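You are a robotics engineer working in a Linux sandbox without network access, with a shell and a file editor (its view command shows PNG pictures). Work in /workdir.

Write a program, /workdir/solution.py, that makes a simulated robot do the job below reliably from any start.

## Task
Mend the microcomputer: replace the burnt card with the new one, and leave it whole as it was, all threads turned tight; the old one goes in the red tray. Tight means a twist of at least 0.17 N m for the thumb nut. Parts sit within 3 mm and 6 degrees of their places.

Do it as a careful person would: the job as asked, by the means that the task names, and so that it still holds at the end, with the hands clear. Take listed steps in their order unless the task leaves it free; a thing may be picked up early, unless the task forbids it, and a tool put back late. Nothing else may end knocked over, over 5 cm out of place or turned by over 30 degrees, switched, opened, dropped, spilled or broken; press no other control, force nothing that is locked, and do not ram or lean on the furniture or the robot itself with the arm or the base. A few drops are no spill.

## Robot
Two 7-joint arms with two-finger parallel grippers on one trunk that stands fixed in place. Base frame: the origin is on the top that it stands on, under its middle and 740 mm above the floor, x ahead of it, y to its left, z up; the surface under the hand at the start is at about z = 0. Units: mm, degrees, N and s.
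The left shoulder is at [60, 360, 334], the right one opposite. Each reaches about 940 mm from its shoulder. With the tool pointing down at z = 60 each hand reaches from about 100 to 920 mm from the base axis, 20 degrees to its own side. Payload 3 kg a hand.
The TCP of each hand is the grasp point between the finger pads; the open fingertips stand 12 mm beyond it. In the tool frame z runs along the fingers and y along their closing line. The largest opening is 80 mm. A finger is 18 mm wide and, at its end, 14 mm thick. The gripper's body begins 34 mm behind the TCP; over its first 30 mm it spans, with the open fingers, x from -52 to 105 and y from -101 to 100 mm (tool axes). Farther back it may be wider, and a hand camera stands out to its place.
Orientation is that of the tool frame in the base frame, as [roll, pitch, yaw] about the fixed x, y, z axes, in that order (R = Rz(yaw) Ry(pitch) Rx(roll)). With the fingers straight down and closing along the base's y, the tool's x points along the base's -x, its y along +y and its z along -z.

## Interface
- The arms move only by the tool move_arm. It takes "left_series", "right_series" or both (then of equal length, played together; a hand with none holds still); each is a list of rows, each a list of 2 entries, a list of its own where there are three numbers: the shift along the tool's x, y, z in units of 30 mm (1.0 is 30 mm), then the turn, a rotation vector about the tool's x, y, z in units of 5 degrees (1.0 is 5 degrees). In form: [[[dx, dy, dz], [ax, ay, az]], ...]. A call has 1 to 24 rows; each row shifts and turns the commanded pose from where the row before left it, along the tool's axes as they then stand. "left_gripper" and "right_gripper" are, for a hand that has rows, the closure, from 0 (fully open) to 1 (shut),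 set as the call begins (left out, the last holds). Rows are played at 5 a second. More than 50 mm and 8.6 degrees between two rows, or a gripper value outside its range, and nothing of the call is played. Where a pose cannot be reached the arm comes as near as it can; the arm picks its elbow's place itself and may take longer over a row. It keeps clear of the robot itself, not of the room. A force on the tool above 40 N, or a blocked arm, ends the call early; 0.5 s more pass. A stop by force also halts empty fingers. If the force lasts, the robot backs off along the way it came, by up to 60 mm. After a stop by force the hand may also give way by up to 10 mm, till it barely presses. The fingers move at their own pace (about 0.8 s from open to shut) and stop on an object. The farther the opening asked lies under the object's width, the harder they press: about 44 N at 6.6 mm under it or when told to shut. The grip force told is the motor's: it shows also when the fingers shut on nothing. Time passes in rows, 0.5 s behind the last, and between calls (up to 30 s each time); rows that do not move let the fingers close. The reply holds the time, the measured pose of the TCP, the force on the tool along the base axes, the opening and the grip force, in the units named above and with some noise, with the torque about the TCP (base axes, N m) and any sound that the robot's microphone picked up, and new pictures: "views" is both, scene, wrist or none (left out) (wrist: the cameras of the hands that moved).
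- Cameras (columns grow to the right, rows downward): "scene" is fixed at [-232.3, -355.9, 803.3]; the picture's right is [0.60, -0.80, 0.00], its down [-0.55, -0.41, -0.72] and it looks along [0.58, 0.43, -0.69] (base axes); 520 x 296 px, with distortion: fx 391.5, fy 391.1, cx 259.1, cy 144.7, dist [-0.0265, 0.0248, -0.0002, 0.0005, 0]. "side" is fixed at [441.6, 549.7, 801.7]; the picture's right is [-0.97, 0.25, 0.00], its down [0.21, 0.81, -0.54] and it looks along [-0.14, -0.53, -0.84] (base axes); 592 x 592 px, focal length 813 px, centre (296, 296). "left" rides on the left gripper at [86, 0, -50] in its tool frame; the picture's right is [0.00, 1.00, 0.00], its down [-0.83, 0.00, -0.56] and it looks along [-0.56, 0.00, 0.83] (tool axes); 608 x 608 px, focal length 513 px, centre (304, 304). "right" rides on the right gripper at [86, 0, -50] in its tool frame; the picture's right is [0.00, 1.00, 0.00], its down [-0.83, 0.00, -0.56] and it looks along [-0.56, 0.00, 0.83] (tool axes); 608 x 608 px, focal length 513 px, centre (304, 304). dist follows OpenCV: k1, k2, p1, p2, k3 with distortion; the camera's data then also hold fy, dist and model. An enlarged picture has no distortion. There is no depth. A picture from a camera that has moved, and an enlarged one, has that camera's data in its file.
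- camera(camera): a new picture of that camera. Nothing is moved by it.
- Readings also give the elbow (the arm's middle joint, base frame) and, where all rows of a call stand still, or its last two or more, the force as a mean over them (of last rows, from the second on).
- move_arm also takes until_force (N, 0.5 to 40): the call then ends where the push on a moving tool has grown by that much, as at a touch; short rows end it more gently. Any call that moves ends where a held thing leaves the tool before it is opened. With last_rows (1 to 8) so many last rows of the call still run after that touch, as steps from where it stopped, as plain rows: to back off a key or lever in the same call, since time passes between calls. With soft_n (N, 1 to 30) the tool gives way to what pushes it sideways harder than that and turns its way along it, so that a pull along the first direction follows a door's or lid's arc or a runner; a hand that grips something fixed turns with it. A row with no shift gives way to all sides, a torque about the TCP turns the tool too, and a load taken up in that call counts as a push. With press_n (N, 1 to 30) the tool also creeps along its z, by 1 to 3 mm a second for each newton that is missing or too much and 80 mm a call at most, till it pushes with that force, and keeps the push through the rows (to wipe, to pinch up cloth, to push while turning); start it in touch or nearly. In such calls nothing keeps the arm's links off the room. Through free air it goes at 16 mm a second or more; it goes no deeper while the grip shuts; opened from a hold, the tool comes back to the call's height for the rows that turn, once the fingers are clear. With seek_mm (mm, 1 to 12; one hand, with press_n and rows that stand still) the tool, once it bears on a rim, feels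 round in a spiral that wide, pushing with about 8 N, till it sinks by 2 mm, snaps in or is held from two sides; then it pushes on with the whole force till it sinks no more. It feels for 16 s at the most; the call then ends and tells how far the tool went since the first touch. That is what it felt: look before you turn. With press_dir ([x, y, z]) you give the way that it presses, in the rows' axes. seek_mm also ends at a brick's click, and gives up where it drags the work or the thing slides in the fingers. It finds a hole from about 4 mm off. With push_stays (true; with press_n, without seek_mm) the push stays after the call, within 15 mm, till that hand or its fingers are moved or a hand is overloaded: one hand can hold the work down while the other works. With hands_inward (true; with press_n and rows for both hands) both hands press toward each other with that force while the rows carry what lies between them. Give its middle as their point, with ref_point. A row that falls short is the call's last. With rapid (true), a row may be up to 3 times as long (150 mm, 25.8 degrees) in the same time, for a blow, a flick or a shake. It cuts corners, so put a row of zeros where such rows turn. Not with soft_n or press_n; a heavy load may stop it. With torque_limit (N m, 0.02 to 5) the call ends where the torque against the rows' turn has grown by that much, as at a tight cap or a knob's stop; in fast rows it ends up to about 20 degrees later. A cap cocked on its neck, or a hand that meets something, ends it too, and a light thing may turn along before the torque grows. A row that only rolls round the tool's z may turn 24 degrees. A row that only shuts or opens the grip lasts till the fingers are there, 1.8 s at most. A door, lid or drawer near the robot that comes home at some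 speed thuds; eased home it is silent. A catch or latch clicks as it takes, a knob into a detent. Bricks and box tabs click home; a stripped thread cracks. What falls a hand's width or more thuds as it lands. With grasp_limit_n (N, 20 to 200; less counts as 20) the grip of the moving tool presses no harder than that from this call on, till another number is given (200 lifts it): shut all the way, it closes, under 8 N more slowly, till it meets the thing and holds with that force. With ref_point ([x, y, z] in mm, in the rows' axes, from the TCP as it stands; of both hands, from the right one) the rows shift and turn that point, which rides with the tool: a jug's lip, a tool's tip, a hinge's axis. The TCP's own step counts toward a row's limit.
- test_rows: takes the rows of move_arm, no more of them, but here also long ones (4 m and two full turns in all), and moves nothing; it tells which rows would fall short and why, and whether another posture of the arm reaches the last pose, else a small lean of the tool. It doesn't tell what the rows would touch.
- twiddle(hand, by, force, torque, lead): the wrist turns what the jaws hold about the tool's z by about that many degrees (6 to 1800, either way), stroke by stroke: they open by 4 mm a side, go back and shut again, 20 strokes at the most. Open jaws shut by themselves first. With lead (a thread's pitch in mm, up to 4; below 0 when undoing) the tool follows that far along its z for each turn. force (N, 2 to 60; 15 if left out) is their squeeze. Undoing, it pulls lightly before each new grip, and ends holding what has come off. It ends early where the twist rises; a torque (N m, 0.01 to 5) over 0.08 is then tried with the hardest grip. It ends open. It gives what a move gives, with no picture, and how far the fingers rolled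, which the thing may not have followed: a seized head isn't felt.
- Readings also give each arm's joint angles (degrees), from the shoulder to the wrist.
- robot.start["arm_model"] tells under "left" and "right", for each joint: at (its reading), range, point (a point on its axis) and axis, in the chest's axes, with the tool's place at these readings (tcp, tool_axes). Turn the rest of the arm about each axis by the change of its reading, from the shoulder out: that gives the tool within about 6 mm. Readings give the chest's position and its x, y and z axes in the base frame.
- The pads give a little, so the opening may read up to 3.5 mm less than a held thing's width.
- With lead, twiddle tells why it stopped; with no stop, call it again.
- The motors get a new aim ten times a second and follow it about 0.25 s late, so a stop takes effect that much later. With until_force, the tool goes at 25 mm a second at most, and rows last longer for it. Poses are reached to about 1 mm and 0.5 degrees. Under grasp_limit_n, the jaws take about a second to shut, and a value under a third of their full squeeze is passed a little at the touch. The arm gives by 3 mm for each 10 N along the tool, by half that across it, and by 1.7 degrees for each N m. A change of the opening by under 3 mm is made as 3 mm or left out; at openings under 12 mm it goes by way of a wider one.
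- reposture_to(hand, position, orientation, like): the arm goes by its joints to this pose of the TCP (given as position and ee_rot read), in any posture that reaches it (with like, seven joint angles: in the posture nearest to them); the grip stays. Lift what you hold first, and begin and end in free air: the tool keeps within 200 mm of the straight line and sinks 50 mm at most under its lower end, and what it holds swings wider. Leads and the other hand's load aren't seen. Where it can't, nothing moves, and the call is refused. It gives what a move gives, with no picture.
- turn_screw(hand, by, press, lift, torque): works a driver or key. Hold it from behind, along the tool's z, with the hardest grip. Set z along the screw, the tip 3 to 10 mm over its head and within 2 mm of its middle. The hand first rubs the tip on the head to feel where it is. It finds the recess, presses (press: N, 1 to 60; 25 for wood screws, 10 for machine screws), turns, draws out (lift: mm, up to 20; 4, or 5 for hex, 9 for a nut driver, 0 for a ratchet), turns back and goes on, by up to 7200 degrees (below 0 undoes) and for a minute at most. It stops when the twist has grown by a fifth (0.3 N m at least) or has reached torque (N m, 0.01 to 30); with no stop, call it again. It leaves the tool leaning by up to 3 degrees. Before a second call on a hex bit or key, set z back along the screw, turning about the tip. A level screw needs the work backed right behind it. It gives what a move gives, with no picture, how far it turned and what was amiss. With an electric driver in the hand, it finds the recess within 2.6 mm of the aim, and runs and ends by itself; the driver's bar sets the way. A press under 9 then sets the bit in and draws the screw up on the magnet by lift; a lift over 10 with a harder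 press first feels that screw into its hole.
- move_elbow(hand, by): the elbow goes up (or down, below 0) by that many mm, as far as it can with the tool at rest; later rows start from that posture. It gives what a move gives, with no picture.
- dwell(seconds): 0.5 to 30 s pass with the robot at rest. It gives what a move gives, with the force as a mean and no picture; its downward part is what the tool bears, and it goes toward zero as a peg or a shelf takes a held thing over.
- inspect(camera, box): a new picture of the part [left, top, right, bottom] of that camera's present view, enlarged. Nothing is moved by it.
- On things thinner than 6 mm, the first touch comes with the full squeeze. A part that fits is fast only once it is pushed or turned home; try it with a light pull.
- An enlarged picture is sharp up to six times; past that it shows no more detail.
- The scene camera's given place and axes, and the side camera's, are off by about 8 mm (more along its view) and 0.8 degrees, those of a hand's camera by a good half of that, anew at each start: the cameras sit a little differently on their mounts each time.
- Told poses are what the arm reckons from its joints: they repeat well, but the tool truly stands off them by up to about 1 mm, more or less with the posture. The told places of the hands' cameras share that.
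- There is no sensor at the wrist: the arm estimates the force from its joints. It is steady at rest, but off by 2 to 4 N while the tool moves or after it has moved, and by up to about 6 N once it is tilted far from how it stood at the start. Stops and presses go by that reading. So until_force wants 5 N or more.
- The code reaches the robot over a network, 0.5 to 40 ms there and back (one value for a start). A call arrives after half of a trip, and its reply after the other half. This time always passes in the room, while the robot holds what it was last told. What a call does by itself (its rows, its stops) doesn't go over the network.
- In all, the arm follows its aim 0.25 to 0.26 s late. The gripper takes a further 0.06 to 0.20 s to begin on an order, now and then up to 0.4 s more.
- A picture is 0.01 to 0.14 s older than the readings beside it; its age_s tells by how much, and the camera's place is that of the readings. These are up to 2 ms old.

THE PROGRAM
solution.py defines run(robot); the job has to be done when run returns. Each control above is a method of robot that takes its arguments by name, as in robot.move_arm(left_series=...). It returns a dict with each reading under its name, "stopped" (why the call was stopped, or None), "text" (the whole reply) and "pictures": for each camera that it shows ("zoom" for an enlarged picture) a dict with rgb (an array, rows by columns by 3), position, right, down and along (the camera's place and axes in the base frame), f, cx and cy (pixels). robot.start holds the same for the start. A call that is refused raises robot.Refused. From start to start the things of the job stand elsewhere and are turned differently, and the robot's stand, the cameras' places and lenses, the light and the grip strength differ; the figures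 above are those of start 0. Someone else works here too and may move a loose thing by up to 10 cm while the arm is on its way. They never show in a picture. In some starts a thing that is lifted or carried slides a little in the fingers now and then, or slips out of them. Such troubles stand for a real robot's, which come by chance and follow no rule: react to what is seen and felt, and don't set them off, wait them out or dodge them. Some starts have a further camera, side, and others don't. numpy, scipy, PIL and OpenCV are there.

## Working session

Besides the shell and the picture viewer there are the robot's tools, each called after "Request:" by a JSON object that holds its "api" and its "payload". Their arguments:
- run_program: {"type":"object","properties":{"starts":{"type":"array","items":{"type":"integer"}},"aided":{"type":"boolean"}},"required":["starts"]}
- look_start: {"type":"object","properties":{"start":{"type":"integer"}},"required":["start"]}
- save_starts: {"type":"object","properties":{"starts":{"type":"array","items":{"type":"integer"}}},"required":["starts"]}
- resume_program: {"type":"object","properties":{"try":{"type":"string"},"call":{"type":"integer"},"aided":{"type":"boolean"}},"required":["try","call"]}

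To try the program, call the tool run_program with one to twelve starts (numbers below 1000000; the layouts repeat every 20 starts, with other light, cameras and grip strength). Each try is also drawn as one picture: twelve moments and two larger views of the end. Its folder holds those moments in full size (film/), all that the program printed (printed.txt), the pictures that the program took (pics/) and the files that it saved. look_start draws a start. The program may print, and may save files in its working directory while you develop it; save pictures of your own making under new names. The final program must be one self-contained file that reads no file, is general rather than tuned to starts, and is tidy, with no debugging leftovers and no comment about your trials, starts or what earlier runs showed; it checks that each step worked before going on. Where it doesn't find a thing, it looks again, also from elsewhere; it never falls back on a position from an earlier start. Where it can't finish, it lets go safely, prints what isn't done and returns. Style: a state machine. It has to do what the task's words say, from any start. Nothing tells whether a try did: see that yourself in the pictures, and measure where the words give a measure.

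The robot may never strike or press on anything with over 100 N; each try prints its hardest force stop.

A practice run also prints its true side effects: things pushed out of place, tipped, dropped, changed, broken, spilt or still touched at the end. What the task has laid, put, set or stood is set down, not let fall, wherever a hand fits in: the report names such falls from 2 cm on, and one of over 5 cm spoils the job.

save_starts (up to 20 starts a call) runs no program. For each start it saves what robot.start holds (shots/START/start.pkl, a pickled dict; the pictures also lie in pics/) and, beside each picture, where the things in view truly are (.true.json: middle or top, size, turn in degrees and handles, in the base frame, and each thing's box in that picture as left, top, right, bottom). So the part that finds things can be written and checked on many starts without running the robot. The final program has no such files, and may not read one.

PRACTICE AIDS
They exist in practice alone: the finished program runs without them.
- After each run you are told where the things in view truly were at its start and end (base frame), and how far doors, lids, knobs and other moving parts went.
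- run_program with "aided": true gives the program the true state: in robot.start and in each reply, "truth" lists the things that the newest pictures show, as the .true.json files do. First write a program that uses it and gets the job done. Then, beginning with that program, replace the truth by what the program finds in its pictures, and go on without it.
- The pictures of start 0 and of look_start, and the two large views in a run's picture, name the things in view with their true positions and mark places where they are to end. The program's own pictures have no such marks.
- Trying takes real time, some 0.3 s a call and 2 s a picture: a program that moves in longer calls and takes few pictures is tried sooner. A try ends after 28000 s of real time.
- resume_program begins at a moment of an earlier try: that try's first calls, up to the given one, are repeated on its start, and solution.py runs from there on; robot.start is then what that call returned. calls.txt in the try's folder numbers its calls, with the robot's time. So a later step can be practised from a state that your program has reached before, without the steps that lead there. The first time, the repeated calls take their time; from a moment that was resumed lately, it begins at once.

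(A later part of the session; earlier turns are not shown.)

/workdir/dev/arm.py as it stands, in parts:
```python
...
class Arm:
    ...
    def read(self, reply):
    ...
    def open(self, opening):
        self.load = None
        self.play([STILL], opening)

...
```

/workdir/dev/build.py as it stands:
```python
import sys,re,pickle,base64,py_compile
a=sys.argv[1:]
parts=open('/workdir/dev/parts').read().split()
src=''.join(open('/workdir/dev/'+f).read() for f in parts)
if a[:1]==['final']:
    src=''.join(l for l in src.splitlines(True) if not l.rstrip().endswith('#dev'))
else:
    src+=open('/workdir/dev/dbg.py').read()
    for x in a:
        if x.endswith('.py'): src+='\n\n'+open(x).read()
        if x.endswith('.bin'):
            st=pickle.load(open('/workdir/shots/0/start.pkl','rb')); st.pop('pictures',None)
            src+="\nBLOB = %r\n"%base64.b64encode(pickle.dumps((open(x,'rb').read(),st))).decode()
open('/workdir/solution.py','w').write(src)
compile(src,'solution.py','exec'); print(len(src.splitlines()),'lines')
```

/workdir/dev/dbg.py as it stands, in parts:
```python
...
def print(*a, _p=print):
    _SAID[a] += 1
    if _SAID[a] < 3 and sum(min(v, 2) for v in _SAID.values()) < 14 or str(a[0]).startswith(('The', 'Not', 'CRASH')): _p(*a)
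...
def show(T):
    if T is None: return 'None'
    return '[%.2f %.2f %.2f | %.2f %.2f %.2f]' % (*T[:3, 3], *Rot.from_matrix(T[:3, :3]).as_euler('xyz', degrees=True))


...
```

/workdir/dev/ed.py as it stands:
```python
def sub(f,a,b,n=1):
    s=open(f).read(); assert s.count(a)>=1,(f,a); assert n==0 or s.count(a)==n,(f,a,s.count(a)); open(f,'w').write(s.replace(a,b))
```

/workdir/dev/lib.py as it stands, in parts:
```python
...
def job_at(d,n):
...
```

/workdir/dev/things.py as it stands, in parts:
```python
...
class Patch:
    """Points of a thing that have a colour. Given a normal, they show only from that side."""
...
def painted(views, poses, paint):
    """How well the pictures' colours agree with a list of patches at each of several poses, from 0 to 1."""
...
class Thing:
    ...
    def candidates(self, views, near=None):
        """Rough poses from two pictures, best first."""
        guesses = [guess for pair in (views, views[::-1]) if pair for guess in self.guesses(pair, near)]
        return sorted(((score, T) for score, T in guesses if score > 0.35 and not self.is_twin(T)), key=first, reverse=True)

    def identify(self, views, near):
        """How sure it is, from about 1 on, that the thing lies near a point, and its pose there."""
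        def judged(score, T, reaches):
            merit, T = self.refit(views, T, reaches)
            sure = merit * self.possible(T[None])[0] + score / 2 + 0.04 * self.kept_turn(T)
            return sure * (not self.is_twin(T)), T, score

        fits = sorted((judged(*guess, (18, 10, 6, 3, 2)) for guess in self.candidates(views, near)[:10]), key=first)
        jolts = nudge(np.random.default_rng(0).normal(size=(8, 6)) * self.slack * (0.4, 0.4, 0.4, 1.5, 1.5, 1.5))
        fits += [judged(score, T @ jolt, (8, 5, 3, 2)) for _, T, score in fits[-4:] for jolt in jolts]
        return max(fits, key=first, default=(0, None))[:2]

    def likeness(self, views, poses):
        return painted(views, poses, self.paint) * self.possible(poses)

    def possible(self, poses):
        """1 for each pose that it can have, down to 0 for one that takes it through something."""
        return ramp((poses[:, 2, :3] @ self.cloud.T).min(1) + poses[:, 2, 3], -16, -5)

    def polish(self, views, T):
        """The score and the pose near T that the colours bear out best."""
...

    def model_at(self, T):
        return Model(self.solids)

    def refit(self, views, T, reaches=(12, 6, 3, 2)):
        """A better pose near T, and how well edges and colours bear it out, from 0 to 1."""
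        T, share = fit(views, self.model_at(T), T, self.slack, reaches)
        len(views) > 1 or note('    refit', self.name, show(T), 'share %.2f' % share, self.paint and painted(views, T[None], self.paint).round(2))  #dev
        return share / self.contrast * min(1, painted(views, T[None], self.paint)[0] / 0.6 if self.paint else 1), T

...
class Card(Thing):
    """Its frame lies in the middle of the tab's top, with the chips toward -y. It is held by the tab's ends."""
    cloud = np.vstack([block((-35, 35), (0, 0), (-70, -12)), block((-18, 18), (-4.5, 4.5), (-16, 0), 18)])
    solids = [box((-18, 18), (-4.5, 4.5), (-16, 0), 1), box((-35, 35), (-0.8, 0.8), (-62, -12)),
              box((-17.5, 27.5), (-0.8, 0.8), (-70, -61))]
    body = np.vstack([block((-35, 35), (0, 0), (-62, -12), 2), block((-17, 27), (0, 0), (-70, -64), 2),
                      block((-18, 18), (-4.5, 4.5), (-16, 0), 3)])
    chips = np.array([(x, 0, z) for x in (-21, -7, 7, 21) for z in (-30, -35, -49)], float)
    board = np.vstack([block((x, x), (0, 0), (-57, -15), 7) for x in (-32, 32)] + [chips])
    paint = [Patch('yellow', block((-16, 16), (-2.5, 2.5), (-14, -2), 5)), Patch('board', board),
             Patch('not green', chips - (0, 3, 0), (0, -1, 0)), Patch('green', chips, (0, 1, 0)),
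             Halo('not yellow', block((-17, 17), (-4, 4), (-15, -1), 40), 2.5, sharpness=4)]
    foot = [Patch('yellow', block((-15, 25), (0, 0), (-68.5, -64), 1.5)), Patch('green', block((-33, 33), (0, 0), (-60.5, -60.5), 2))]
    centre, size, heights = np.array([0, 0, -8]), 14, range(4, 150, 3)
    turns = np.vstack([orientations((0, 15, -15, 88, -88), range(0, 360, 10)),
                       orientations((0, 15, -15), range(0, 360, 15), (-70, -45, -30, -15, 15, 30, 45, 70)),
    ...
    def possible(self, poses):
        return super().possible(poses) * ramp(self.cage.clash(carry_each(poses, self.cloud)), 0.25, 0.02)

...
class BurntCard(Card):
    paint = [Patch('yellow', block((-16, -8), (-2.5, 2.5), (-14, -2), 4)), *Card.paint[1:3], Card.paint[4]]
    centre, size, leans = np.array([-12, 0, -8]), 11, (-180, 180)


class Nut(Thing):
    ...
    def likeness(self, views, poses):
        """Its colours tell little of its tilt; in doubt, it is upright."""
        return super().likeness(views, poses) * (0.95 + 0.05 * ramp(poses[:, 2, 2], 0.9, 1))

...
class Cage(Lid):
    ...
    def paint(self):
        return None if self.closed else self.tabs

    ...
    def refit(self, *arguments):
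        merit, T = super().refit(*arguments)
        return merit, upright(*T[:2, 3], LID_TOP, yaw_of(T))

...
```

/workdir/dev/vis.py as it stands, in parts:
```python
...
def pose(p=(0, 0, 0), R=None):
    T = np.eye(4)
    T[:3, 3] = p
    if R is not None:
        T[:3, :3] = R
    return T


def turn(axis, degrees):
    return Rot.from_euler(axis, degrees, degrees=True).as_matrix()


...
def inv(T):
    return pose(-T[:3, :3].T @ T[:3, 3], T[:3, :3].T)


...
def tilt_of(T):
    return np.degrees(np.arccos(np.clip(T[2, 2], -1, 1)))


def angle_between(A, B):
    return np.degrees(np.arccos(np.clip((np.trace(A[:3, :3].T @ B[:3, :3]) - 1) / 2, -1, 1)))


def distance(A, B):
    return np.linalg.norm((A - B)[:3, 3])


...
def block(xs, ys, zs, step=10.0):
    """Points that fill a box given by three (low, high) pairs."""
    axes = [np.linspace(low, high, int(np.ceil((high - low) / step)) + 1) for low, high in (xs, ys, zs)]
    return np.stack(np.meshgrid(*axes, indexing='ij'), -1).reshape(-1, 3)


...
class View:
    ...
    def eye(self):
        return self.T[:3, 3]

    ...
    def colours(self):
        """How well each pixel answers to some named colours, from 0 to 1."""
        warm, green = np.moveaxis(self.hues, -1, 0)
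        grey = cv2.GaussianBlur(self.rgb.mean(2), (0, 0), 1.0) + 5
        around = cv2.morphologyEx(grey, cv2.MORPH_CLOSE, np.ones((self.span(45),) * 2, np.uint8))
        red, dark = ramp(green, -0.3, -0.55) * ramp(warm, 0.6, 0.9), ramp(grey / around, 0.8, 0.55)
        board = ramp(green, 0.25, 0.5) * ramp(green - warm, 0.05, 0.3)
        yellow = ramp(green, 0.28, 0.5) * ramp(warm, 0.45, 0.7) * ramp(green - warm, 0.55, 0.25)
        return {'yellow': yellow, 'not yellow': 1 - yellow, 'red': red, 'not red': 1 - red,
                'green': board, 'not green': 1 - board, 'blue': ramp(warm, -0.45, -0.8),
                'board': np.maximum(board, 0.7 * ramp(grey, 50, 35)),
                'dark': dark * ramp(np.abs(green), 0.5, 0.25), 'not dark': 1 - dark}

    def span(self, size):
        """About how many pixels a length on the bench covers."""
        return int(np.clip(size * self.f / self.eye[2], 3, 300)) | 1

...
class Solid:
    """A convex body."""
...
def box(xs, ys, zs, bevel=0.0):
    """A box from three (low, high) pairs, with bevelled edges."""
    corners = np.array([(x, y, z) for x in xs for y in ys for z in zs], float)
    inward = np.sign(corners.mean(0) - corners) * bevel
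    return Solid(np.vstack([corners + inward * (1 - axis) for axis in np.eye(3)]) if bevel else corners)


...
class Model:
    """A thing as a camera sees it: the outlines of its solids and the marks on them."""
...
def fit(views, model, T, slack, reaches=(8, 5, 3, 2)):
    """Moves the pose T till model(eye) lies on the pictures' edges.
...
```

View /tmp/m.png

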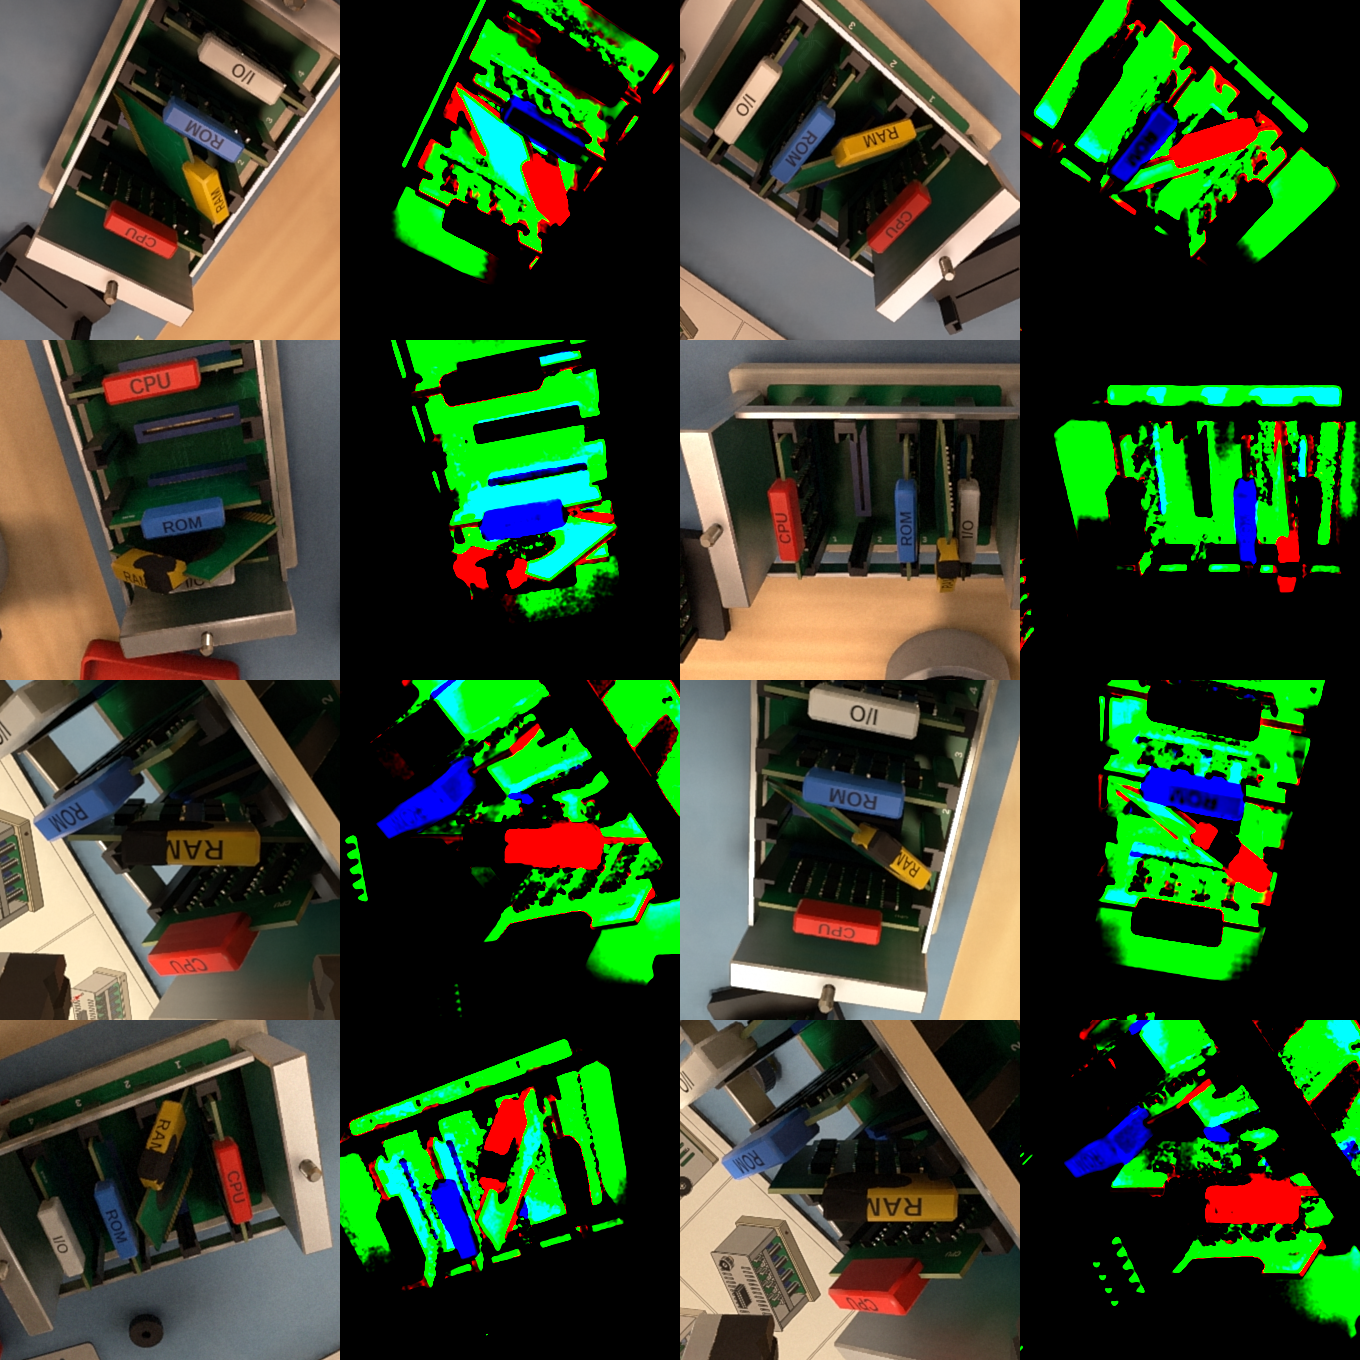

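```bash
cd /workdir/dev; cp things.py things.bak2; cp vis.py vis.bak2; ./py <<'EOF'
from ed import sub
sub('vis.py',"""        return {'yellow': yellow, 'not yellow': 1 - yellow, 'red': red,""","""        tab = cv2.morphologyEx(yellow, cv2.MORPH_OPEN, cv2.getStructuringElement(cv2.MORPH_ELLIPSE, (self.span(5),) * 2))
        return {'yellow': yellow, 'not yellow': 1 - tab, 'red': red,""")
sub('things.py',"""    paint = [Patch('yellow', block((-16, -8), (-2.5, 2.5), (-14, -2), 4)), *Card.paint[1:3], Card.paint[4]]
    centre, size, leans = np.array([-12, 0, -8]), 11, (-180, 180)""","""    paint = [Patch('yellow', block((-16, -4), (-2.5, 2.5), (-14, -2), 4)), *Card.paint[1:3], Card.paint[4],
             Patch('not yellow', block((5, 9), (-2, 2), (-10, -4), 3))]
    centre, size, leans = np.array([-10, 0, -8]), 11, (-180, 180)""")
EOF
./py < t22.py | grep -v '^  '
```

```text
025_start129 [220, 222] t 4.9 score 0.84 [159.53 53.24 80.52 | 174.06 -18.08 153.37] centre [168.  45. 114.]
022_start81 [188, 190] t 4.7 score 1.00 [190.47 9.47 116.27 | 2.47 8.09 5.77] centre [185.  10.  82.]
022_start83 [237, 239] t 4.7 score 1.21 [211.37 10.11 40.68 | -150.19 23.50 36.11] centre [231.   3.  69.]
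022_start90 [311, 313] t 4.8 score 1.09 [306.01 110.05 92.82 | -3.00 49.00 -0.76] centre [280. 109.  70.]
022_start86 [271, 273] t 4.7 score 1.16 [314.09 12.58 89.46 | 20.65 52.81 19.98] centre [285.  15.  70.]
022_start92 [193, 199] t 4.7 score 0.87 [197.16 43.85 91.36 | 79.60 -20.03 -90.59] centre [232.  41.  85.]
022_start93 [186, 194] t 4.8 score 0.97 [249.26 57.05 90.54 | 39.78 -39.77 -47.86] centre [277.  59.  70.]
022_start94 [317, 319] t 4.6 score 1.15 [253.10 8.27 111.95 | 6.95 30.03 1.91] centre [236.  12.  82.]
```

```bash
cd /workdir/dev; cat > t25.py <<'EOF'
import re, lib
cases=(('025_start129',218,'new'),('022_start81',186,'old'),('022_start83',236,'new'),('022_start90',309,'new'),('022_start86',268,'new'),('022_start92',186,'old'),('022_start93',186,'old'),('022_start94',316,'new'))
def case(d,n,which):
    L=open(f'/workdir/runs/{d}/log.txt').read()
    calls=[int(c) for c in re.findall(r'#(\d+) picture',L) if int(c)>=n][:2]
    pl=re.search(r'examine \w+ card \[([^\]]*)\]',L[L.index('#%d picture'%calls[1]):]).group(1)
    job=job_at(d,calls[0]); card=getattr(job,which); job.arm.load=None; job.misses=[]
    return job,card,[VC(d,c) for c in calls],np.array([float(x) for x in pl.split()])
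def one(c):
    cv2.setNumThreads(1)
    job,card,views,pl=case(*c); t=time.time()
    cands=card.candidates(views,pl)
    about=pose((0,0,-8))
    out=[]
    for k,(s,T) in enumerate(cands[:12]):
        for j,R in enumerate((np.eye(3),turn('x',180),turn('y',180),turn('z',180))):
            s2,T2=card.polish(views,T@about@pose(R=R)@inv(about))
            m,T3=card.refit(views,T2,(18,10,6,3,2))
            out.append((m*card.possible(T3[None])[0],s2,k,j,T3))
    out.sort(key=first,reverse=True)
    return c[0]+' %d cands t %.1f\n'%(len(cands),time.time()-t)+'\n'.join('   %.2f %.2f k%d j%d %s'%(m,s,k,j,show(T)) for m,s,k,j,T in out[:6])
import multiprocessing as mp
with mp.Pool(4) as p:
    for r in p.map(one,cases): print(r)
EOF
nproc; time ./py < t25.py
```

```text
2
025_start129 24 cands t 14.1
   0.89 0.71 k8 j2 [156.99 50.84 92.82 | -31.33 30.41 136.92]
   0.84 0.68 k7 j2 [157.01 50.79 92.78 | 31.51 -29.51 -42.89]
   0.79 0.69 k2 j2 [157.13 50.72 92.64 | -31.36 28.70 137.66]
   0.61 0.68 k7 j1 [158.15 49.75 93.41 | -29.93 21.14 141.16]
   0.49 0.67 k2 j1 [160.18 51.51 93.18 | 12.34 -16.55 -35.38]
   0.45 0.75 k5 j3 [155.45 55.06 79.37 | -179.75 -49.11 156.06]
022_start81 24 cands t 14.0
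   0.52 0.78 k10 j0 [215.89 8.73 72.03 | -6.27 -74.14 -175.95]
   0.47 0.79 k8 j0 [219.40 7.76 77.33 | -134.49 -83.54 -56.33]
   0.46 0.83 k5 j0 [160.30 3.56 114.15 | 147.52 -82.82 -128.72]
   0.46 0.82 k2 j0 [173.74 3.44 98.65 | 159.17 63.89 11.03]
   0.44 0.79 k9 j0 [222.76 8.15 48.76 | -18.09 86.19 -16.62]
   0.44 0.51 k4 j3 [190.41 1.46 110.08 | -10.78 -11.84 -167.99]
022_start83 24 cands t 14.2
   0.82 0.86 k5 j0 [211.37 10.10 40.71 | -150.20 23.54 36.11]
   0.81 0.88 k1 j0 [211.37 10.11 40.67 | -150.19 23.49 36.11]
   0.81 0.86 k3 j0 [211.38 10.12 40.68 | -150.19 23.48 36.10]
   0.80 0.90 k6 j0 [211.32 10.09 40.67 | -150.18 23.58 36.13]
   0.58 0.79 k8 j3 [216.56 11.42 70.56 | 13.89 7.45 -145.74]
   0.58 0.85 k5 j3 [205.94 7.39 47.02 | 152.49 -28.17 -151.46]
022_start90 24 cands t 14.1
   0.58 0.74 k10 j0 [297.53 110.27 103.02 | 11.80 -19.18 153.52]
   0.57 0.77 k9 j0 [303.06 110.26 94.32 | 9.81 -27.51 154.69]
   0.56 0.77 k7 j3 [303.33 106.97 97.67 | 4.88 -24.39 158.49]
   0.55 0.77 k2 j3 [299.78 112.04 96.24 | 9.85 -22.75 154.81]
   0.55 0.72 k10 j3 [300.12 109.04 101.67 | -14.53 17.91 -21.89]
   0.55 0.76 k6 j3 [306.72 109.53 92.85 | -5.68 45.59 -4.84]
022_start86 24 cands t 15.1
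   0.71 0.84 k3 j0 [314.11 12.58 89.48 | -20.77 -52.94 -159.91]
   0.70 0.84 k11 j3 [314.11 12.57 89.49 | -20.74 -52.90 -159.95]
   0.48 0.79 k3 j3 [314.16 12.26 89.92 | 24.27 53.89 21.48]
   0.44 0.83 k7 j3 [313.75 15.19 89.09 | -9.44 -53.55 -159.45]
   0.44 0.72 k4 j3 [314.19 9.69 91.48 | -35.54 -65.04 -158.90]
   0.44 0.82 k11 j0 [314.30 12.78 90.10 | 26.98 52.48 24.04]
022_start92 24 cands t 15.1
   0.44 0.61 k3 j3 [192.51 63.93 83.24 | -61.99 -66.41 70.53]
   0.40 0.87 k1 j0 [194.00 50.48 76.81 | 19.72 67.32 -139.28]
   0.39 0.85 k7 j0 [198.46 44.77 86.72 | 90.95 -5.96 -91.58]
   0.39 0.87 k3 j0 [193.50 51.13 77.08 | 18.52 65.60 -141.88]
   0.38 0.82 k5 j0 [194.21 56.21 75.70 | 43.27 75.28 -150.85]
   0.37 0.87 k0 j0 [194.03 50.89 76.05 | 17.66 69.06 -141.18]
022_start93 24 cands t 15.1
   0.59 0.83 k5 j0 [249.82 57.09 89.94 | 40.35 -38.08 -48.86]
   0.50 0.83 k3 j0 [247.86 56.48 90.44 | 46.61 -40.54 -58.00]
   0.48 0.67 k11 j1 [246.76 37.70 155.54 | 7.43 -11.50 -99.87]
   0.48 0.79 k11 j0 [250.11 38.28 136.04 | -163.63 0.88 -92.73]
   0.46 0.64 k8 j3 [242.46 53.81 87.91 | 59.04 55.11 -108.98]
   0.46 0.80 k0 j1 [253.71 51.29 85.22 | -114.75 -8.71 -92.45]
022_start94 24 cands t 14.9
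   0.82 0.79 k9 j3 [253.92 8.67 112.49 | 5.36 33.96 0.27]
   0.62 0.77 k9 j0 [253.91 8.68 112.49 | -5.25 -33.89 -179.74]
   0.60 0.65 k3 j3 [253.33 8.50 114.29 | -13.61 -23.76 -174.52]
   0.59 0.69 k1 j3 [253.29 8.45 114.30 | -13.85 -24.00 -174.66]
   0.58 0.77 k3 j0 [252.62 8.01 113.38 | 15.25 18.03 6.68]
   0.57 0.75 k8 j0 [243.53 7.45 117.46 | 14.50 4.18 9.85]
real	0m30.050s
user	0m58.134s
sys	0m1.136s
```

```bash
cd /workdir/dev; ./py <<'EOF'
s=open('t25.py').read()
a=s.index('    for k,(s,T) in enumerate(cands[:12]):'); b=s.index('    out.sort')
s=s[:a]+'''    tab=Model([Solid(Card.solids[0].corners+(0,0,8))])
    tabs=[]
    for k,(s,T) in enumerate(cands[:12]):
        for roll in (0,30,-30):
            T2,share=fit(views,tab,T@about@pose(R=turn('x',roll)),(4,4,4,25,20,20),(14,8,5,3,2))
            tabs.append((share*painted(views,(T2@inv(about))[None],card.paint[:1]+card.paint[4:])[0],k,T2))
    tabs.sort(key=first,reverse=True)
    print(c[0],[(round(s,2),k) for s,k,_ in tabs[:12]])
    for s2,k,T2 in tabs[:6]:
        for j,R in enumerate((np.eye(3),turn('x',180),turn('y',180),turn('z',180))):
            m,T3=card.refit(views,T2@pose(R=R)@inv(about),(18,10,6,3,2))
            out.append((m*card.possible(T3[None])[0],painted(views,T3[None],card.paint)[0],k,j,T3))
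'''+s[b:]
s=s.replace('Pool(4)','Pool(2)').replace('out[:6]','out[:4]')
open('t26.py','w').write(s)
EOF
time ./py < t26.py | sed 's/np.float64//g'
```

```text
025_start129 [((0.74), 8), ((0.74), 2), ((0.58), 7), ((0.58), 4), ((0.57), 7), ((0.53), 11), ((0.52), 4), ((0.52), 6), ((0.52), 2), ((0.52), 8), ((0.51), 2), ((0.51), 4)]
022_start90 [((0.85), 7), ((0.83), 5), ((0.83), 5), ((0.83), 0), ((0.83), 0), ((0.83), 1), ((0.83), 2), ((0.83), 3), ((0.83), 3), ((0.83), 4), ((0.83), 6), ((0.83), 6)]
022_start86 [((0.83), 3), ((0.83), 5), ((0.83), 5), ((0.83), 0), ((0.83), 4), ((0.83), 11), ((0.83), 8), ((0.83), 4), ((0.82), 1), ((0.82), 6), ((0.82), 6), ((0.82), 7)]
022_start93 [((0.77), 3), ((0.76), 5), ((0.74), 3), ((0.55), 5), ((0.54), 3), ((0.52), 5), ((0.51), 4), ((0.5), 0), ((0.5), 0), ((0.47), 2), ((0.47), 4), ((0.47), 10)]
022_start81 [((0.5), 7), ((0.5), 11), ((0.43), 2), ((0.42), 6), ((0.41), 8), ((0.41), 7), ((0.41), 3), ((0.41), 3), ((0.4), 2), ((0.39), 7), ((0.39), 11), ((0.38), 4)]
022_start83 [((0.67), 4), ((0.66), 6), ((0.66), 1), ((0.66), 6), ((0.65), 6), ((0.65), 4), ((0.62), 0), ((0.61), 1), ((0.61), 1), ((0.6), 11), ((0.6), 2), ((0.59), 5)]
022_start92 [((0.5), 2), ((0.46), 2), ((0.46), 4), ((0.45), 4), ((0.43), 5), ((0.42), 2), ((0.42), 11), ((0.41), 4), ((0.41), 1), ((0.41), 7), ((0.4), 3), ((0.39), 7)]
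022_start94 [((0.82), 9), ((0.82), 0), ((0.82), 2), ((0.82), 10), ((0.82), 10), ((0.81), 7), ((0.63), 3), ((0.62), 1), ((0.59), 10), ((0.58), 2), ((0.58), 0), ((0.57), 1)]
025_start129 24 cands t 6.6
   0.87 0.76 k8 j1 [156.98 50.91 92.88 | 30.87 -30.09 -43.08]
   0.87 0.75 k2 j1 [156.98 50.91 92.88 | 30.87 -30.09 -43.09]
   0.87 0.76 k7 j2 [156.97 50.91 92.90 | 30.86 -30.07 -43.08]
   0.85 0.59 k7 j1 [156.96 50.91 92.96 | -30.87 30.39 136.88]
022_start81 24 cands t 6.5
   0.59 0.76 k7 j0 [181.40 8.03 118.25 | -7.04 -3.10 2.09]
   0.47 0.61 k2 j0 [172.12 6.31 100.40 | 174.21 47.16 -4.43]
   0.46 0.64 k8 j0 [217.56 8.81 65.38 | 174.14 -81.94 8.07]
   0.44 0.66 k7 j1 [180.44 -6.90 89.54 | 129.66 11.51 -4.96]
022_start83 24 cands t 5.5
   0.51 0.64 k6 j3 [205.83 5.89 34.38 | 173.22 -17.08 -143.24]
   0.50 0.64 k4 j3 [206.34 5.75 37.80 | -173.34 17.01 37.41]
   0.50 0.64 k4 j3 [206.30 5.66 37.92 | -173.45 17.16 37.32]
   0.48 0.65 k6 j0 [206.91 6.02 37.48 | -173.56 16.62 37.07]
022_start90 24 cands t 5.3
   0.76 0.62 k5 j3 [305.97 109.95 92.72 | -2.92 49.94 -1.40]
   0.76 0.62 k0 j0 [305.97 109.95 92.72 | -2.92 49.94 -1.40]
   0.76 0.62 k0 j0 [305.98 109.95 92.74 | -2.92 49.94 -1.40]
   0.76 0.62 k5 j3 [305.97 109.95 92.73 | -2.91 49.90 -1.40]
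022_start86 24 cands t 5.1
   0.73 0.74 k4 j0 [314.11 12.57 89.54 | 20.70 52.76 20.01]
   0.73 0.74 k5 j0 [314.11 12.57 89.54 | 20.70 52.75 20.00]
   0.73 0.74 k11 j0 [314.11 12.57 89.54 | 20.70 52.76 20.01]
   0.72 0.74 k0 j0 [314.11 12.57 89.55 | 20.69 52.75 20.00]
022_start92 24 cands t 5.3
   0.40 0.74 k2 j0 [194.47 44.05 94.73 | 75.99 -20.11 -85.69]
   0.40 0.77 k2 j0 [194.95 44.47 91.19 | 86.69 -21.04 -88.40]
   0.34 0.68 k4 j0 [194.69 45.79 96.66 | 67.61 -26.90 -86.56]
   0.33 0.77 k5 j0 [192.85 56.29 76.39 | 37.35 70.43 -156.80]
022_start93 24 cands t 5.2
   0.63 0.80 k5 j0 [250.96 57.01 89.85 | 30.80 -32.17 -44.50]
   0.60 0.80 k3 j0 [250.95 57.01 89.86 | 30.80 -32.08 -44.45]
   0.59 0.80 k3 j0 [250.97 57.02 89.83 | 30.82 -32.16 -44.53]
   0.35 0.72 k3 j1 [261.80 57.20 79.13 | -147.93 -34.69 -47.59]
022_start94 24 cands t 4.9
   0.78 0.61 k2 j0 [253.97 8.55 112.68 | 6.40 33.54 0.39]
   0.78 0.61 k7 j1 [253.97 8.55 112.67 | 6.39 33.54 0.40]
   0.77 0.61 k0 j1 [253.97 8.55 112.68 | 6.40 33.54 0.40]
   0.77 0.61 k10 j0 [253.97 8.55 112.67 | 6.39 33.54 0.39]
real	0m23.097s
user	0m44.393s
sys	0m0.849s
```

```bash
cd /workdir/dev; ./py <<'EOF'
from ed import sub
sub('things.py',"""    def identify(self, views, near):""","""    def shortlist(self, views, near):
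        return self.candidates(views, near)[:10]

    def identify(self, views, near):""")
sub('things.py',"for guess in self.candidates(views, near)[:10]), key=first)","for guess in self.shortlist(views, near)), key=first)")
sub('things.py',"""    def model_at(self, T):
        \"\"\"Standing, it is in its stand""","""    def shortlist(self, views, near):
        \"\"\"In the cage the board hardly stands out, so the tab is also fitted alone, and then tried every way round.\"\"\"
        found, about, tabs = super().shortlist(views, near), pose(self.handle), []
        for (_, T), roll in product(found, (0, 30, -30)):
            T, share = fit(views, self.tab, T @ about @ pose(R=turn('x', roll)), (4, 4, 4, 25, 20, 20), (14, 8, 5, 3, 2))
            tabs.append((-share * painted(views, (T @ inv(about))[None], self.paint[:1] + self.paint[4:])[0], T))
        poses = [T @ pose(R=R) @ inv(about) for _, T in sorted(tabs, key=first)[:4]
                 for R in (np.eye(3), *(turn(axis, 180) for axis in 'xyz'))]
        return found + [(self.likeness(views, T[None])[0], T) for T in poses]

    def model_at(self, T):
        \"\"\"Standing, it is in its stand""")
sub('things.py',"""    chips = np.array([(x, 0, z)""","""    tab = Model([box((-18, 18), (-4.5, 4.5), (-8, 8), 1)])
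    chips = np.array([(x, 0, z)""")
EOF
./py < t22.py; grep -l 'examine \(new\|burnt\) card' ../runs/02[2-6]*/log.txt | wc -l
```

```text
025_start129 [220, 222] t 6.4 score 1.30 [156.96 50.92 92.86 | 30.88 -30.13 -43.09] centre [180.  54.  67.]
    grip right 147.2 tight 99 [157.63 54.92 96.74 | -149.87 0.76 -132.65]
    pinch right 79.6 worst 999 20 [157.50 50.92 105.11 | 180.00 18.00 -26.38]
  t 0.3
022_start81 [188, 190] t 6.6 score 1.04 [181.50 7.75 118.04 | -4.69 -1.15 3.82] centre [182.   5.  83.]
    grip left 0.5 tight 0 [181.44 7.94 120.43 | 178.84 4.69 93.73]
    pinch left 5.6 worst 999 20 [170.27 6.45 116.65 | 180.00 0.00 3.73]
  t 0.3
022_start83 [237, 239] t 6.5 score 1.21 [211.37 10.11 40.68 | -150.19 23.50 36.11] centre [231.   3.  69.]
    pinch right 70.7 worst 999 13 [263.07 5.49 96.88 | -180.00 0.00 -156.76]
  t 0.2
022_start90 [311, 313] t 6.0 score 1.08 [305.97 109.95 92.72 | -2.92 49.94 -1.40] centre [279. 109.  70.]
    pinch right 73.3 worst 999 13 [273.16 109.93 115.10 | 180.00 0.00 0.84]
  t 0.2
022_start86 [271, 273] t 6.5 score 1.09 [314.07 12.59 89.40 | -20.66 -52.87 -159.97] centre [285.  15.  70.]
    grip right 118.3 tight 88 [316.04 12.41 90.76 | 125.31 12.29 -86.70]
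    pinch right 72.9 worst 999 20 [309.60 10.84 103.01 | 180.00 0.00 3.30]
  t 0.3
022_start92 [193, 199] t 6.7 score 0.87 [197.16 43.85 91.36 | 79.60 -20.03 -90.59] centre [232.  41.  85.]
    grip left 121.3 tight 104 [203.22 46.81 99.66 | 157.09 28.39 -11.95]
  t 0.2
022_start93 [186, 194] t 7.2 score 1.09 [250.67 57.15 90.08 | 30.93 -33.95 -44.65] centre [275.  58.  65.]
    grip right 133.2 tight 89 [250.24 59.96 93.46 | -145.56 9.05 -128.49]
    pinch left 66.9 worst 999 20 [258.17 50.62 105.35 | 180.00 0.00 153.85]
  t 0.3
022_start94 [317, 319] t 6.9 score 1.10 [253.97 8.55 112.68 | 6.40 33.54 0.39] centre [235.  12.  84.]
    grip right 56.8 tight 56 [255.29 8.29 114.66 | 146.29 5.33 -93.15]
    pinch right 4.9 worst 999 20 [246.02 8.86 118.97 | 180.00 18.00 -3.15]
  t 0.4
35
```

```bash
cd /workdir/dev; cat > t27.py <<'EOF'
import re, lib, sys, os
cases=[]
for f in sorted(glob.glob('/workdir/runs/02[2-5]*/log.txt')):
    d=f.split('/')[-2]; L=open(f).read()
    if len(glob.glob(f'/workdir/runs/{d}/pics/*.png'))<10: continue
    pics_=[]
    for l in L.splitlines():
        m=re.match(r'\s+#(\d+) picture',l)
        if m: pics_.append(int(m.group(1)))
        m=re.match(r'\s+examine (new|burnt) card \[([^\]]*)\] ([\d.]+) \[(.*)\]',l)
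        if m and float(m.group(3))>0.95:
            v=[float(x) for x in m.group(4).replace('|',' ').split()]
            cases.append((d,pics_[-2:],m.group(1),[float(x) for x in m.group(2).split()],float(m.group(3)),v))
def one(c):
    cv2.setNumThreads(1)
    d,calls,which,pl,s0,v=c
    try:
        job=job_at(d,calls[0]); card=job.new if which=='new' else job.old
        T0=pose(v[:3],Rot.from_euler('xyz',v[3:],degrees=True).as_matrix())
        if card.last is None: card.last=T0
        s,T=card.identify([VC(d,n) for n in calls],np.array(pl))
        return '%s %s %s was %.2f now %.2f d %.1f a %.0f tilt %.0f z %.0f'%(d,calls,which,s0,s,distance(T,T0),angle_between(T,T0),tilt_of(T0),T0[2,3])
    except Exception as e: return '%s %s %r'%(d,calls,e)
print(len(cases))
import multiprocessing as mp
cases=[c for c in cases if not c[0].startswith('022')]+[c for c in cases if c[0].startswith('022')][::3]
with mp.Pool(2) as p:
    for r in p.imap(one,cases): print(r,flush=True)
EOF
time ./py < t27.py
```

```text
258
023_start100 [190, 192] burnt was 1.35 now 1.35 d 0.0 a 0 tilt 86 z 9
023_start100 [199, 201] new was 1.27 now 1.40 d 0.0 a 0 tilt 0 z 74
023_start101 [192, 194] burnt was 1.39 now 1.41 d 0.0 a 0 tilt 86 z 10
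023_start101 [209, 212] new was 1.14 now 1.30 d 0.0 a 0 tilt 0 z 76
023_start102 [189, 191] burnt was 1.33 now 1.35 d 0.0 a 0 tilt 90 z 8
023_start102 [198, 200] new was 1.40 now 1.42 d 0.0 a 0 tilt 1 z 76
023_start103 [195, 198] burnt was 1.29 now 1.29 d 0.0 a 0 tilt 86 z 9
023_start103 [205, 207] new was 1.34 now 1.37 d 0.0 a 0 tilt 1 z 76
023_start104 [187, 189] burnt was 1.38 now 1.38 d 0.0 a 0 tilt 86 z 9
023_start104 [196, 198] new was 1.24 now 1.25 d 0.4 a 2 tilt 2 z 74
023_start106 [187, 189] burnt was 1.22 now 1.24 d 0.1 a 0 tilt 85 z 12
023_start106 [196, 198] new was 1.33 now 1.37 d 0.1 a 0 tilt 1 z 76
023_start107 [196, 198] burnt was 1.34 now 1.35 d 0.1 a 0 tilt 90 z 5
023_start107 [218, 222] burnt was 1.35 now 1.37 d 0.0 a 0 tilt 90 z 4
023_start107 [242, 247] burnt was 1.36 now 1.36 d 0.0 a 0 tilt 90 z 4
023_start107 [268, 271] burnt was 1.34 now 1.35 d 0.0 a 0 tilt 90 z 4
023_start107 [291, 296] burnt was 1.37 now 1.37 d 0.0 a 0 tilt 90 z 4
023_start107 [317, 321] burnt was 1.35 now 1.34 d 0.1 a 0 tilt 90 z 4
023_start107 [342, 347] burnt was 1.38 now 1.39 d 0.0 a 0 tilt 90 z 4
023_start107 [368, 372] burnt was 1.33 now 1.34 d 0.0 a 0 tilt 90 z 4
023_start107 [392, 397] burnt was 1.36 now 1.37 d 0.0 a 0 tilt 90 z 5
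023_start107 [418, 423] burnt was 1.37 now 1.37 d 0.0 a 0 tilt 90 z 4
023_start107 [444, 447] burnt was 1.35 now 1.36 d 0.1 a 0 tilt 90 z 4
023_start108 [190, 192] burnt was 1.39 now 1.41 d 0.0 a 0 tilt 90 z 8
023_start108 [199, 201] new was 1.44 now 1.45 d 0.0 a 0 tilt 1 z 75
023_start109 [189, 191] burnt was 1.35 now 1.36 d 0.0 a 0 tilt 86 z 9
023_start109 [198, 200] new was 1.47 now 1.49 d 0.0 a 0 tilt 1 z 75
023_start110 [192, 194] burnt was 1.16 now 1.17 d 0.0 a 0 tilt 85 z 10
023_start110 [201, 203] new was 1.28 now 1.30 d 0.0 a 0 tilt 2 z 76
023_start111 [207, 209] burnt was 1.25 now 1.26 d 0.0 a 0 tilt 85 z 10
023_start111 [216, 218] new was 1.38 now 1.42 d 0.0 a 0 tilt 1 z 78
025_start112 [202, 204] burnt was 1.42 now 1.44 d 0.0 a 0 tilt 85 z 11
025_start112 [211, 213] new was 1.38 now 1.40 d 0.0 a 0 tilt 1 z 75
025_start113 [217, 219] burnt was 1.24 now 1.26 d 0.0 a 0 tilt 86 z 10
025_start113 [226, 228] new was 1.40 now 1.41 d 0.0 a 0 tilt 1 z 76
025_start114 [197, 199] burnt was 1.42 now 1.42 d 0.0 a 0 tilt 86 z 9
025_start114 [206, 208] new was 1.40 now 1.43 d 0.1 a 0 tilt 1 z 76
025_start115 [203, 206] burnt was 1.21 now 1.23 d 0.0 a 0 tilt 85 z 11
025_start115 [213, 215] new was 1.29 now 1.30 d 0.0 a 0 tilt 2 z 75
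025_start115 [253, 257] new was 1.29 now 1.34 d 0.0 a 0 tilt 87 z 4
025_start116 [196, 198] burnt was 1.38 now 1.39 d 0.0 a 0 tilt 86 z 9
025_start116 [205, 207] new was 1.35 now 1.42 d 0.0 a 0 tilt 0 z 75
025_start117 [196, 198] burnt was 1.42 now 1.44 d 0.0 a 0 tilt 86 z 9
025_start117 [205, 207] new was 1.47 now 1.48 d 0.0 a 0 tilt 1 z 75
025_start118 [198, 200] burnt was 1.43 now 1.45 d 0.0 a 0 tilt 86 z 9
025_start118 [207, 209] new was 1.00 now 1.20 d 0.1 a 2 tilt 1 z 78
025_start118 [216, 218] new was 1.38 now 1.39 d 0.0 a 0 tilt 1 z 75
025_start119 [195, 197] burnt was 1.42 now 1.44 d 0.0 a 0 tilt 85 z 10
025_start119 [204, 206] new was 1.37 now 1.40 d 0.0 a 0 tilt 0 z 75
025_start121 [205, 207] burnt was 1.33 now 1.34 d 0.0 a 0 tilt 86 z 9
025_start121 [214, 217] new was 1.09 now 1.24 d 0.2 a 1 tilt 1 z 77
025_start121 [225, 228] new was 1.34 now 1.39 d 0.0 a 0 tilt 1 z 75
025_start125 [196, 198] burnt was 1.34 now 1.36 d 0.0 a 0 tilt 86 z 10
025_start125 [205, 207] new was 1.30 now 1.31 d 0.1 a 0 tilt 1 z 76
025_start127 [202, 204] burnt was 1.40 now 1.42 d 0.0 a 0 tilt 86 z 9
025_start127 [211, 213] new was 1.31 now 1.35 d 0.0 a 0 tilt 2 z 75
025_start129 [196, 198] burnt was 1.34 now 1.34 d 0.0 a 0 tilt 86 z 9
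025_start129 [205, 207] new was 1.43 now 1.45 d 0.0 a 0 tilt 1 z 75
025_start129 [220, 222] new was 1.35 now 1.30 d 0.0 a 0 tilt 42 z 93
025_start129 [231, 233] new was 0.98 now 1.13 d 5.4 a 18 tilt 57 z 84
025_start129 [239, 241] new was 0.98 now 1.20 d 4.7 a 17 tilt 54 z 89
025_start129 [247, 249] new was 1.45 now 1.43 d 0.0 a 0 tilt 42 z 93
025_start129 [258, 260] new was 1.00 now 1.20 d 14.7 a 28 tilt 62 z 84
025_start129 [266, 268] new was 1.00 now 1.28 d 14.9 a 28 tilt 62 z 84
025_start129 [274, 276] new was 1.00 now 1.00 d 14.4 a 27 tilt 62 z 84
025_start129 [278, 281] new was 1.00 now 0.69 d 89.6 a 55 tilt 62 z 84
025_start129 [283, 285] new was 1.31 now 1.31 d 0.0 a 0 tilt 42 z 92
025_start129 [295, 297] new was 0.99 now 1.24 d 9.3 a 22 tilt 61 z 84
025_start129 [303, 305] new was 0.99 now 1.21 d 9.9 a 22 tilt 61 z 84
025_start129 [311, 313] new was 0.99 now 1.03 d 9.3 a 22 tilt 61 z 84
025_start129 [315, 317] new was 0.99 now 1.24 d 9.0 a 22 tilt 61 z 84
025_start129 [323, 325] new was 0.99 now 1.21 d 2.7 a 14 tilt 25 z 92
025_start129 [327, 329] new was 1.05 now 1.26 d 0.4 a 4 tilt 43 z 93
025_start129 [338, 340] new was 0.98 now 1.21 d 14.5 a 28 tilt 63 z 85
025_start129 [346, 348] new was 1.10 now 1.22 d 11.1 a 3 tilt 44 z 87
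025_start129 [357, 359] new was 1.35 now 1.32 d 0.0 a 0 tilt 42 z 92
025_start129 [369, 371] new was 0.96 now 0.73 d 15.5 a 76 tilt 63 z 83
025_start129 [377, 379] new was 1.01 now 1.25 d 4.3 a 16 tilt 55 z 89
025_start129 [385, 388] new was 1.01 now 0.79 d 14.1 a 20 tilt 55 z 89
025_start129 [390, 392] TypeError("unsupported operand type(s) for -: 'NoneType' and 'float'")
025_start129 [394, 396] new was 1.30 now 1.30 d 0.3 a 0 tilt 42 z 91
025_start129 [407, 409] new was 1.28 now 1.27 d 0.8 a 0 tilt 42 z 92
025_start129 [418, 420] new was 1.35 now 1.33 d 0.0 a 0 tilt 42 z 92
025_start129 [431, 433] new was 0.97 now 1.27 d 14.6 a 28 tilt 63 z 84
025_start129 [441, 443] new was 0.97 now 1.25 d 15.3 a 28 tilt 63 z 84
025_start129 [449, 451] new was 1.27 now 1.27 d 0.0 a 0 tilt 42 z 93
025_start129 [462, 464] new was 0.97 now 1.22 d 4.7 a 16 tilt 55 z 89
025_start129 [472, 474] new was 0.97 now 1.19 d 5.8 a 16 tilt 55 z 89
025_start129 [480, 482] new was 0.97 now 0.75 d 10.6 a 35 tilt 55 z 89
025_start129 [484, 487] new was 0.97 now 0.63 d 63.1 a 51 tilt 55 z 89
025_start129 [489, 492] new was 1.26 now 1.30 d 0.0 a 0 tilt 42 z 93
022_start81 [188, 190] burnt was 0.97 now 1.04 d 11.2 a 83 tilt 14 z 122
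022_start81 [214, 216] burnt was 1.06 now 1.08 d 37.9 a 34 tilt 24 z 97
022_start83 [220, 222] new was 1.26 now 1.28 d 0.0 a 0 tilt 2 z 79
022_start83 [253, 255] new was 1.01 now 1.08 d 14.3 a 150 tilt 76 z 49
022_start84 [183, 185] burnt was 1.32 now 1.34 d 0.0 a 0 tilt 90 z 10
022_start84 [233, 238] new was 1.36 now 1.32 d 0.0 a 0 tilt 90 z 4
022_start84 [314, 318] new was 1.43 now 1.39 d 0.0 a 0 tilt 90 z 4
022_start84 [387, 389] new was 1.41 now 1.42 d 0.0 a 0 tilt 90 z 4
022_start84 [453, 457] new was 1.42 now 1.43 d 0.0 a 0 tilt 90 z 3
022_start84 [523, 527] new was 1.39 now 1.41 d 0.0 a 0 tilt 90 z 4
022_start84 [600, 604] new was 1.42 now 1.43 d 0.0 a 0 tilt 90 z 4
022_start84 [670, 674] new was 1.42 now 1.43 d 0.0 a 0 tilt 90 z 3
022_start84 [739, 743] new was 1.42 now 1.43 d 0.0 a 0 tilt 90 z 4
022_start85 [183, 185] burnt was 1.19 now 1.21 d 0.0 a 0 tilt 88 z 5
022_start85 [240, 242] new was 1.31 now 1.32 d 0.0 a 0 tilt 90 z 4
022_start85 [290, 292] new was 1.36 now 1.32 d 0.0 a 0 tilt 90 z 4
022_start85 [388, 390] new was 1.35 now 1.30 d 0.0 a 0 tilt 90 z 4
022_start85 [470, 473] new was 1.39 now 1.37 d 0.0 a 0 tilt 91 z 3
022_start85 [541, 546] new was 1.38 now 1.38 d 0.0 a 0 tilt 90 z 4
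022_start85 [614, 619] new was 1.36 now 1.37 d 0.4 a 1 tilt 90 z 4
022_start85 [687, 690] new was 1.37 now 1.37 d 0.0 a 0 tilt 90 z 3
022_start85 [745, 749] new was 1.32 now 1.33 d 0.1 a 0 tilt 90 z 4
022_start86 [192, 194] burnt was 1.32 now 1.34 d 0.0 a 0 tilt 89 z 5
022_start86 [245, 247] burnt was 1.33 now 1.34 d 0.0 a 0 tilt 91 z 8
022_start86 [301, 303] new was 1.02 now 0.98 d 0.1 a 0 tilt 89 z 60
022_start90 [221, 224] burnt was 1.38 now 1.36 d 0.0 a 0 tilt 94 z 7
022_start90 [284, 286] burnt was 1.33 now 1.35 d 0.0 a 0 tilt 91 z 7
022_start90 [319, 321] new was 1.11 now 1.05 d 6.3 a 43 tilt 8 z 94
022_start92 [183, 185] burnt was 1.30 now 1.31 d 0.0 a 0 tilt 41 z 92
022_start92 [219, 221] burnt was 1.21 now 0.90 d 16.9 a 68 tilt 41 z 93
022_start92 [246, 248] burnt was 0.99 now 0.86 d 67.3 a 68 tilt 49 z 41
022_start92 [276, 278] burnt was 0.99 now 0.85 d 19.4 a 160 tilt 78 z 53
022_start92 [292, 294] burnt was 1.27 now 1.28 d 0.0 a 0 tilt 41 z 92
022_start92 [320, 322] burnt was 0.98 now 0.90 d 12.1 a 65 tilt 70 z 89
022_start92 [332, 334] burnt was 0.98 now 1.23 d 12.0 a 35 tilt 70 z 89
022_start92 [389, 391] burnt was 1.00 now 0.90 d 10.0 a 40 tilt 70 z 89
022_start92 [409, 411] burnt was 1.00 now 0.86 d 12.5 a 54 tilt 70 z 89
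022_start92 [421, 423] burnt was 1.28 now 1.29 d 0.0 a 0 tilt 41 z 92
022_start92 [452, 454] burnt was 0.99 now 1.03 d 21.1 a 26 tilt 43 z 87
022_start92 [498, 500] burnt was 0.99 now 0.37 d 296.3 a 178 tilt 43 z 87
022_start93 [202, 204] burnt was 1.00 now 0.95 d 53.9 a 85 tilt 50 z 51
022_start93 [227, 229] burnt was 0.99 now 0.99 d 33.6 a 77 tilt 76 z 88
022_start93 [247, 249] burnt was 1.17 now 0.91 d 45.7 a 179 tilt 46 z 90
022_start93 [274, 276] burnt was 1.02 now 1.23 d 47.3 a 49 tilt 47 z 50
022_start93 [298, 300] burnt was 1.00 now 0.99 d 27.9 a 28 tilt 23 z 86
022_start93 [327, 329] burnt was 1.24 now 1.24 d 0.0 a 0 tilt 46 z 89
022_start93 [357, 359] burnt was 1.02 now 1.03 d 48.6 a 60 tilt 49 z 54
022_start94 [204, 206] burnt was 1.14 now 1.12 d 4.4 a 3 tilt 86 z 7
022_start94 [242, 244] burnt was 1.32 now 1.30 d 0.0 a 0 tilt 86 z 5
022_start94 [295, 297] new was 1.01 now 1.19 d 7.2 a 20 tilt 25 z 119
022_start94 [319, 321] new was 1.23 now 1.25 d 0.0 a 0 tilt 34 z 112
022_start95 [223, 227] burnt was 1.25 now 1.21 d 0.0 a 0 tilt 88 z 5
022_start95 [289, 293] burnt was 1.20 now 1.22 d 0.0 a 0 tilt 90 z 4
022_start96 [224, 226] burnt was 1.33 now 1.35 d 0.0 a 0 tilt 91 z 7
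022_start96 [256, 258] new was 1.35 now 1.31 d 0.0 a 0 tilt 87 z 5
022_start96 [316, 319] new was 1.35 now 1.36 d 0.0 a 0 tilt 86 z 5
real	8m20.171s
user	16m21.943s
sys	0m9.348s
```

```bash
cd /workdir/dev; cat h_n.py; sed 's/45/170/' h_n.py > h_n2.py; python build.py ../runs/025_start129/state_0218.bin h_n2.py
```

```text
def hook(job):
    LIMIT[0] = _N[0] + 45
2221 lines
```

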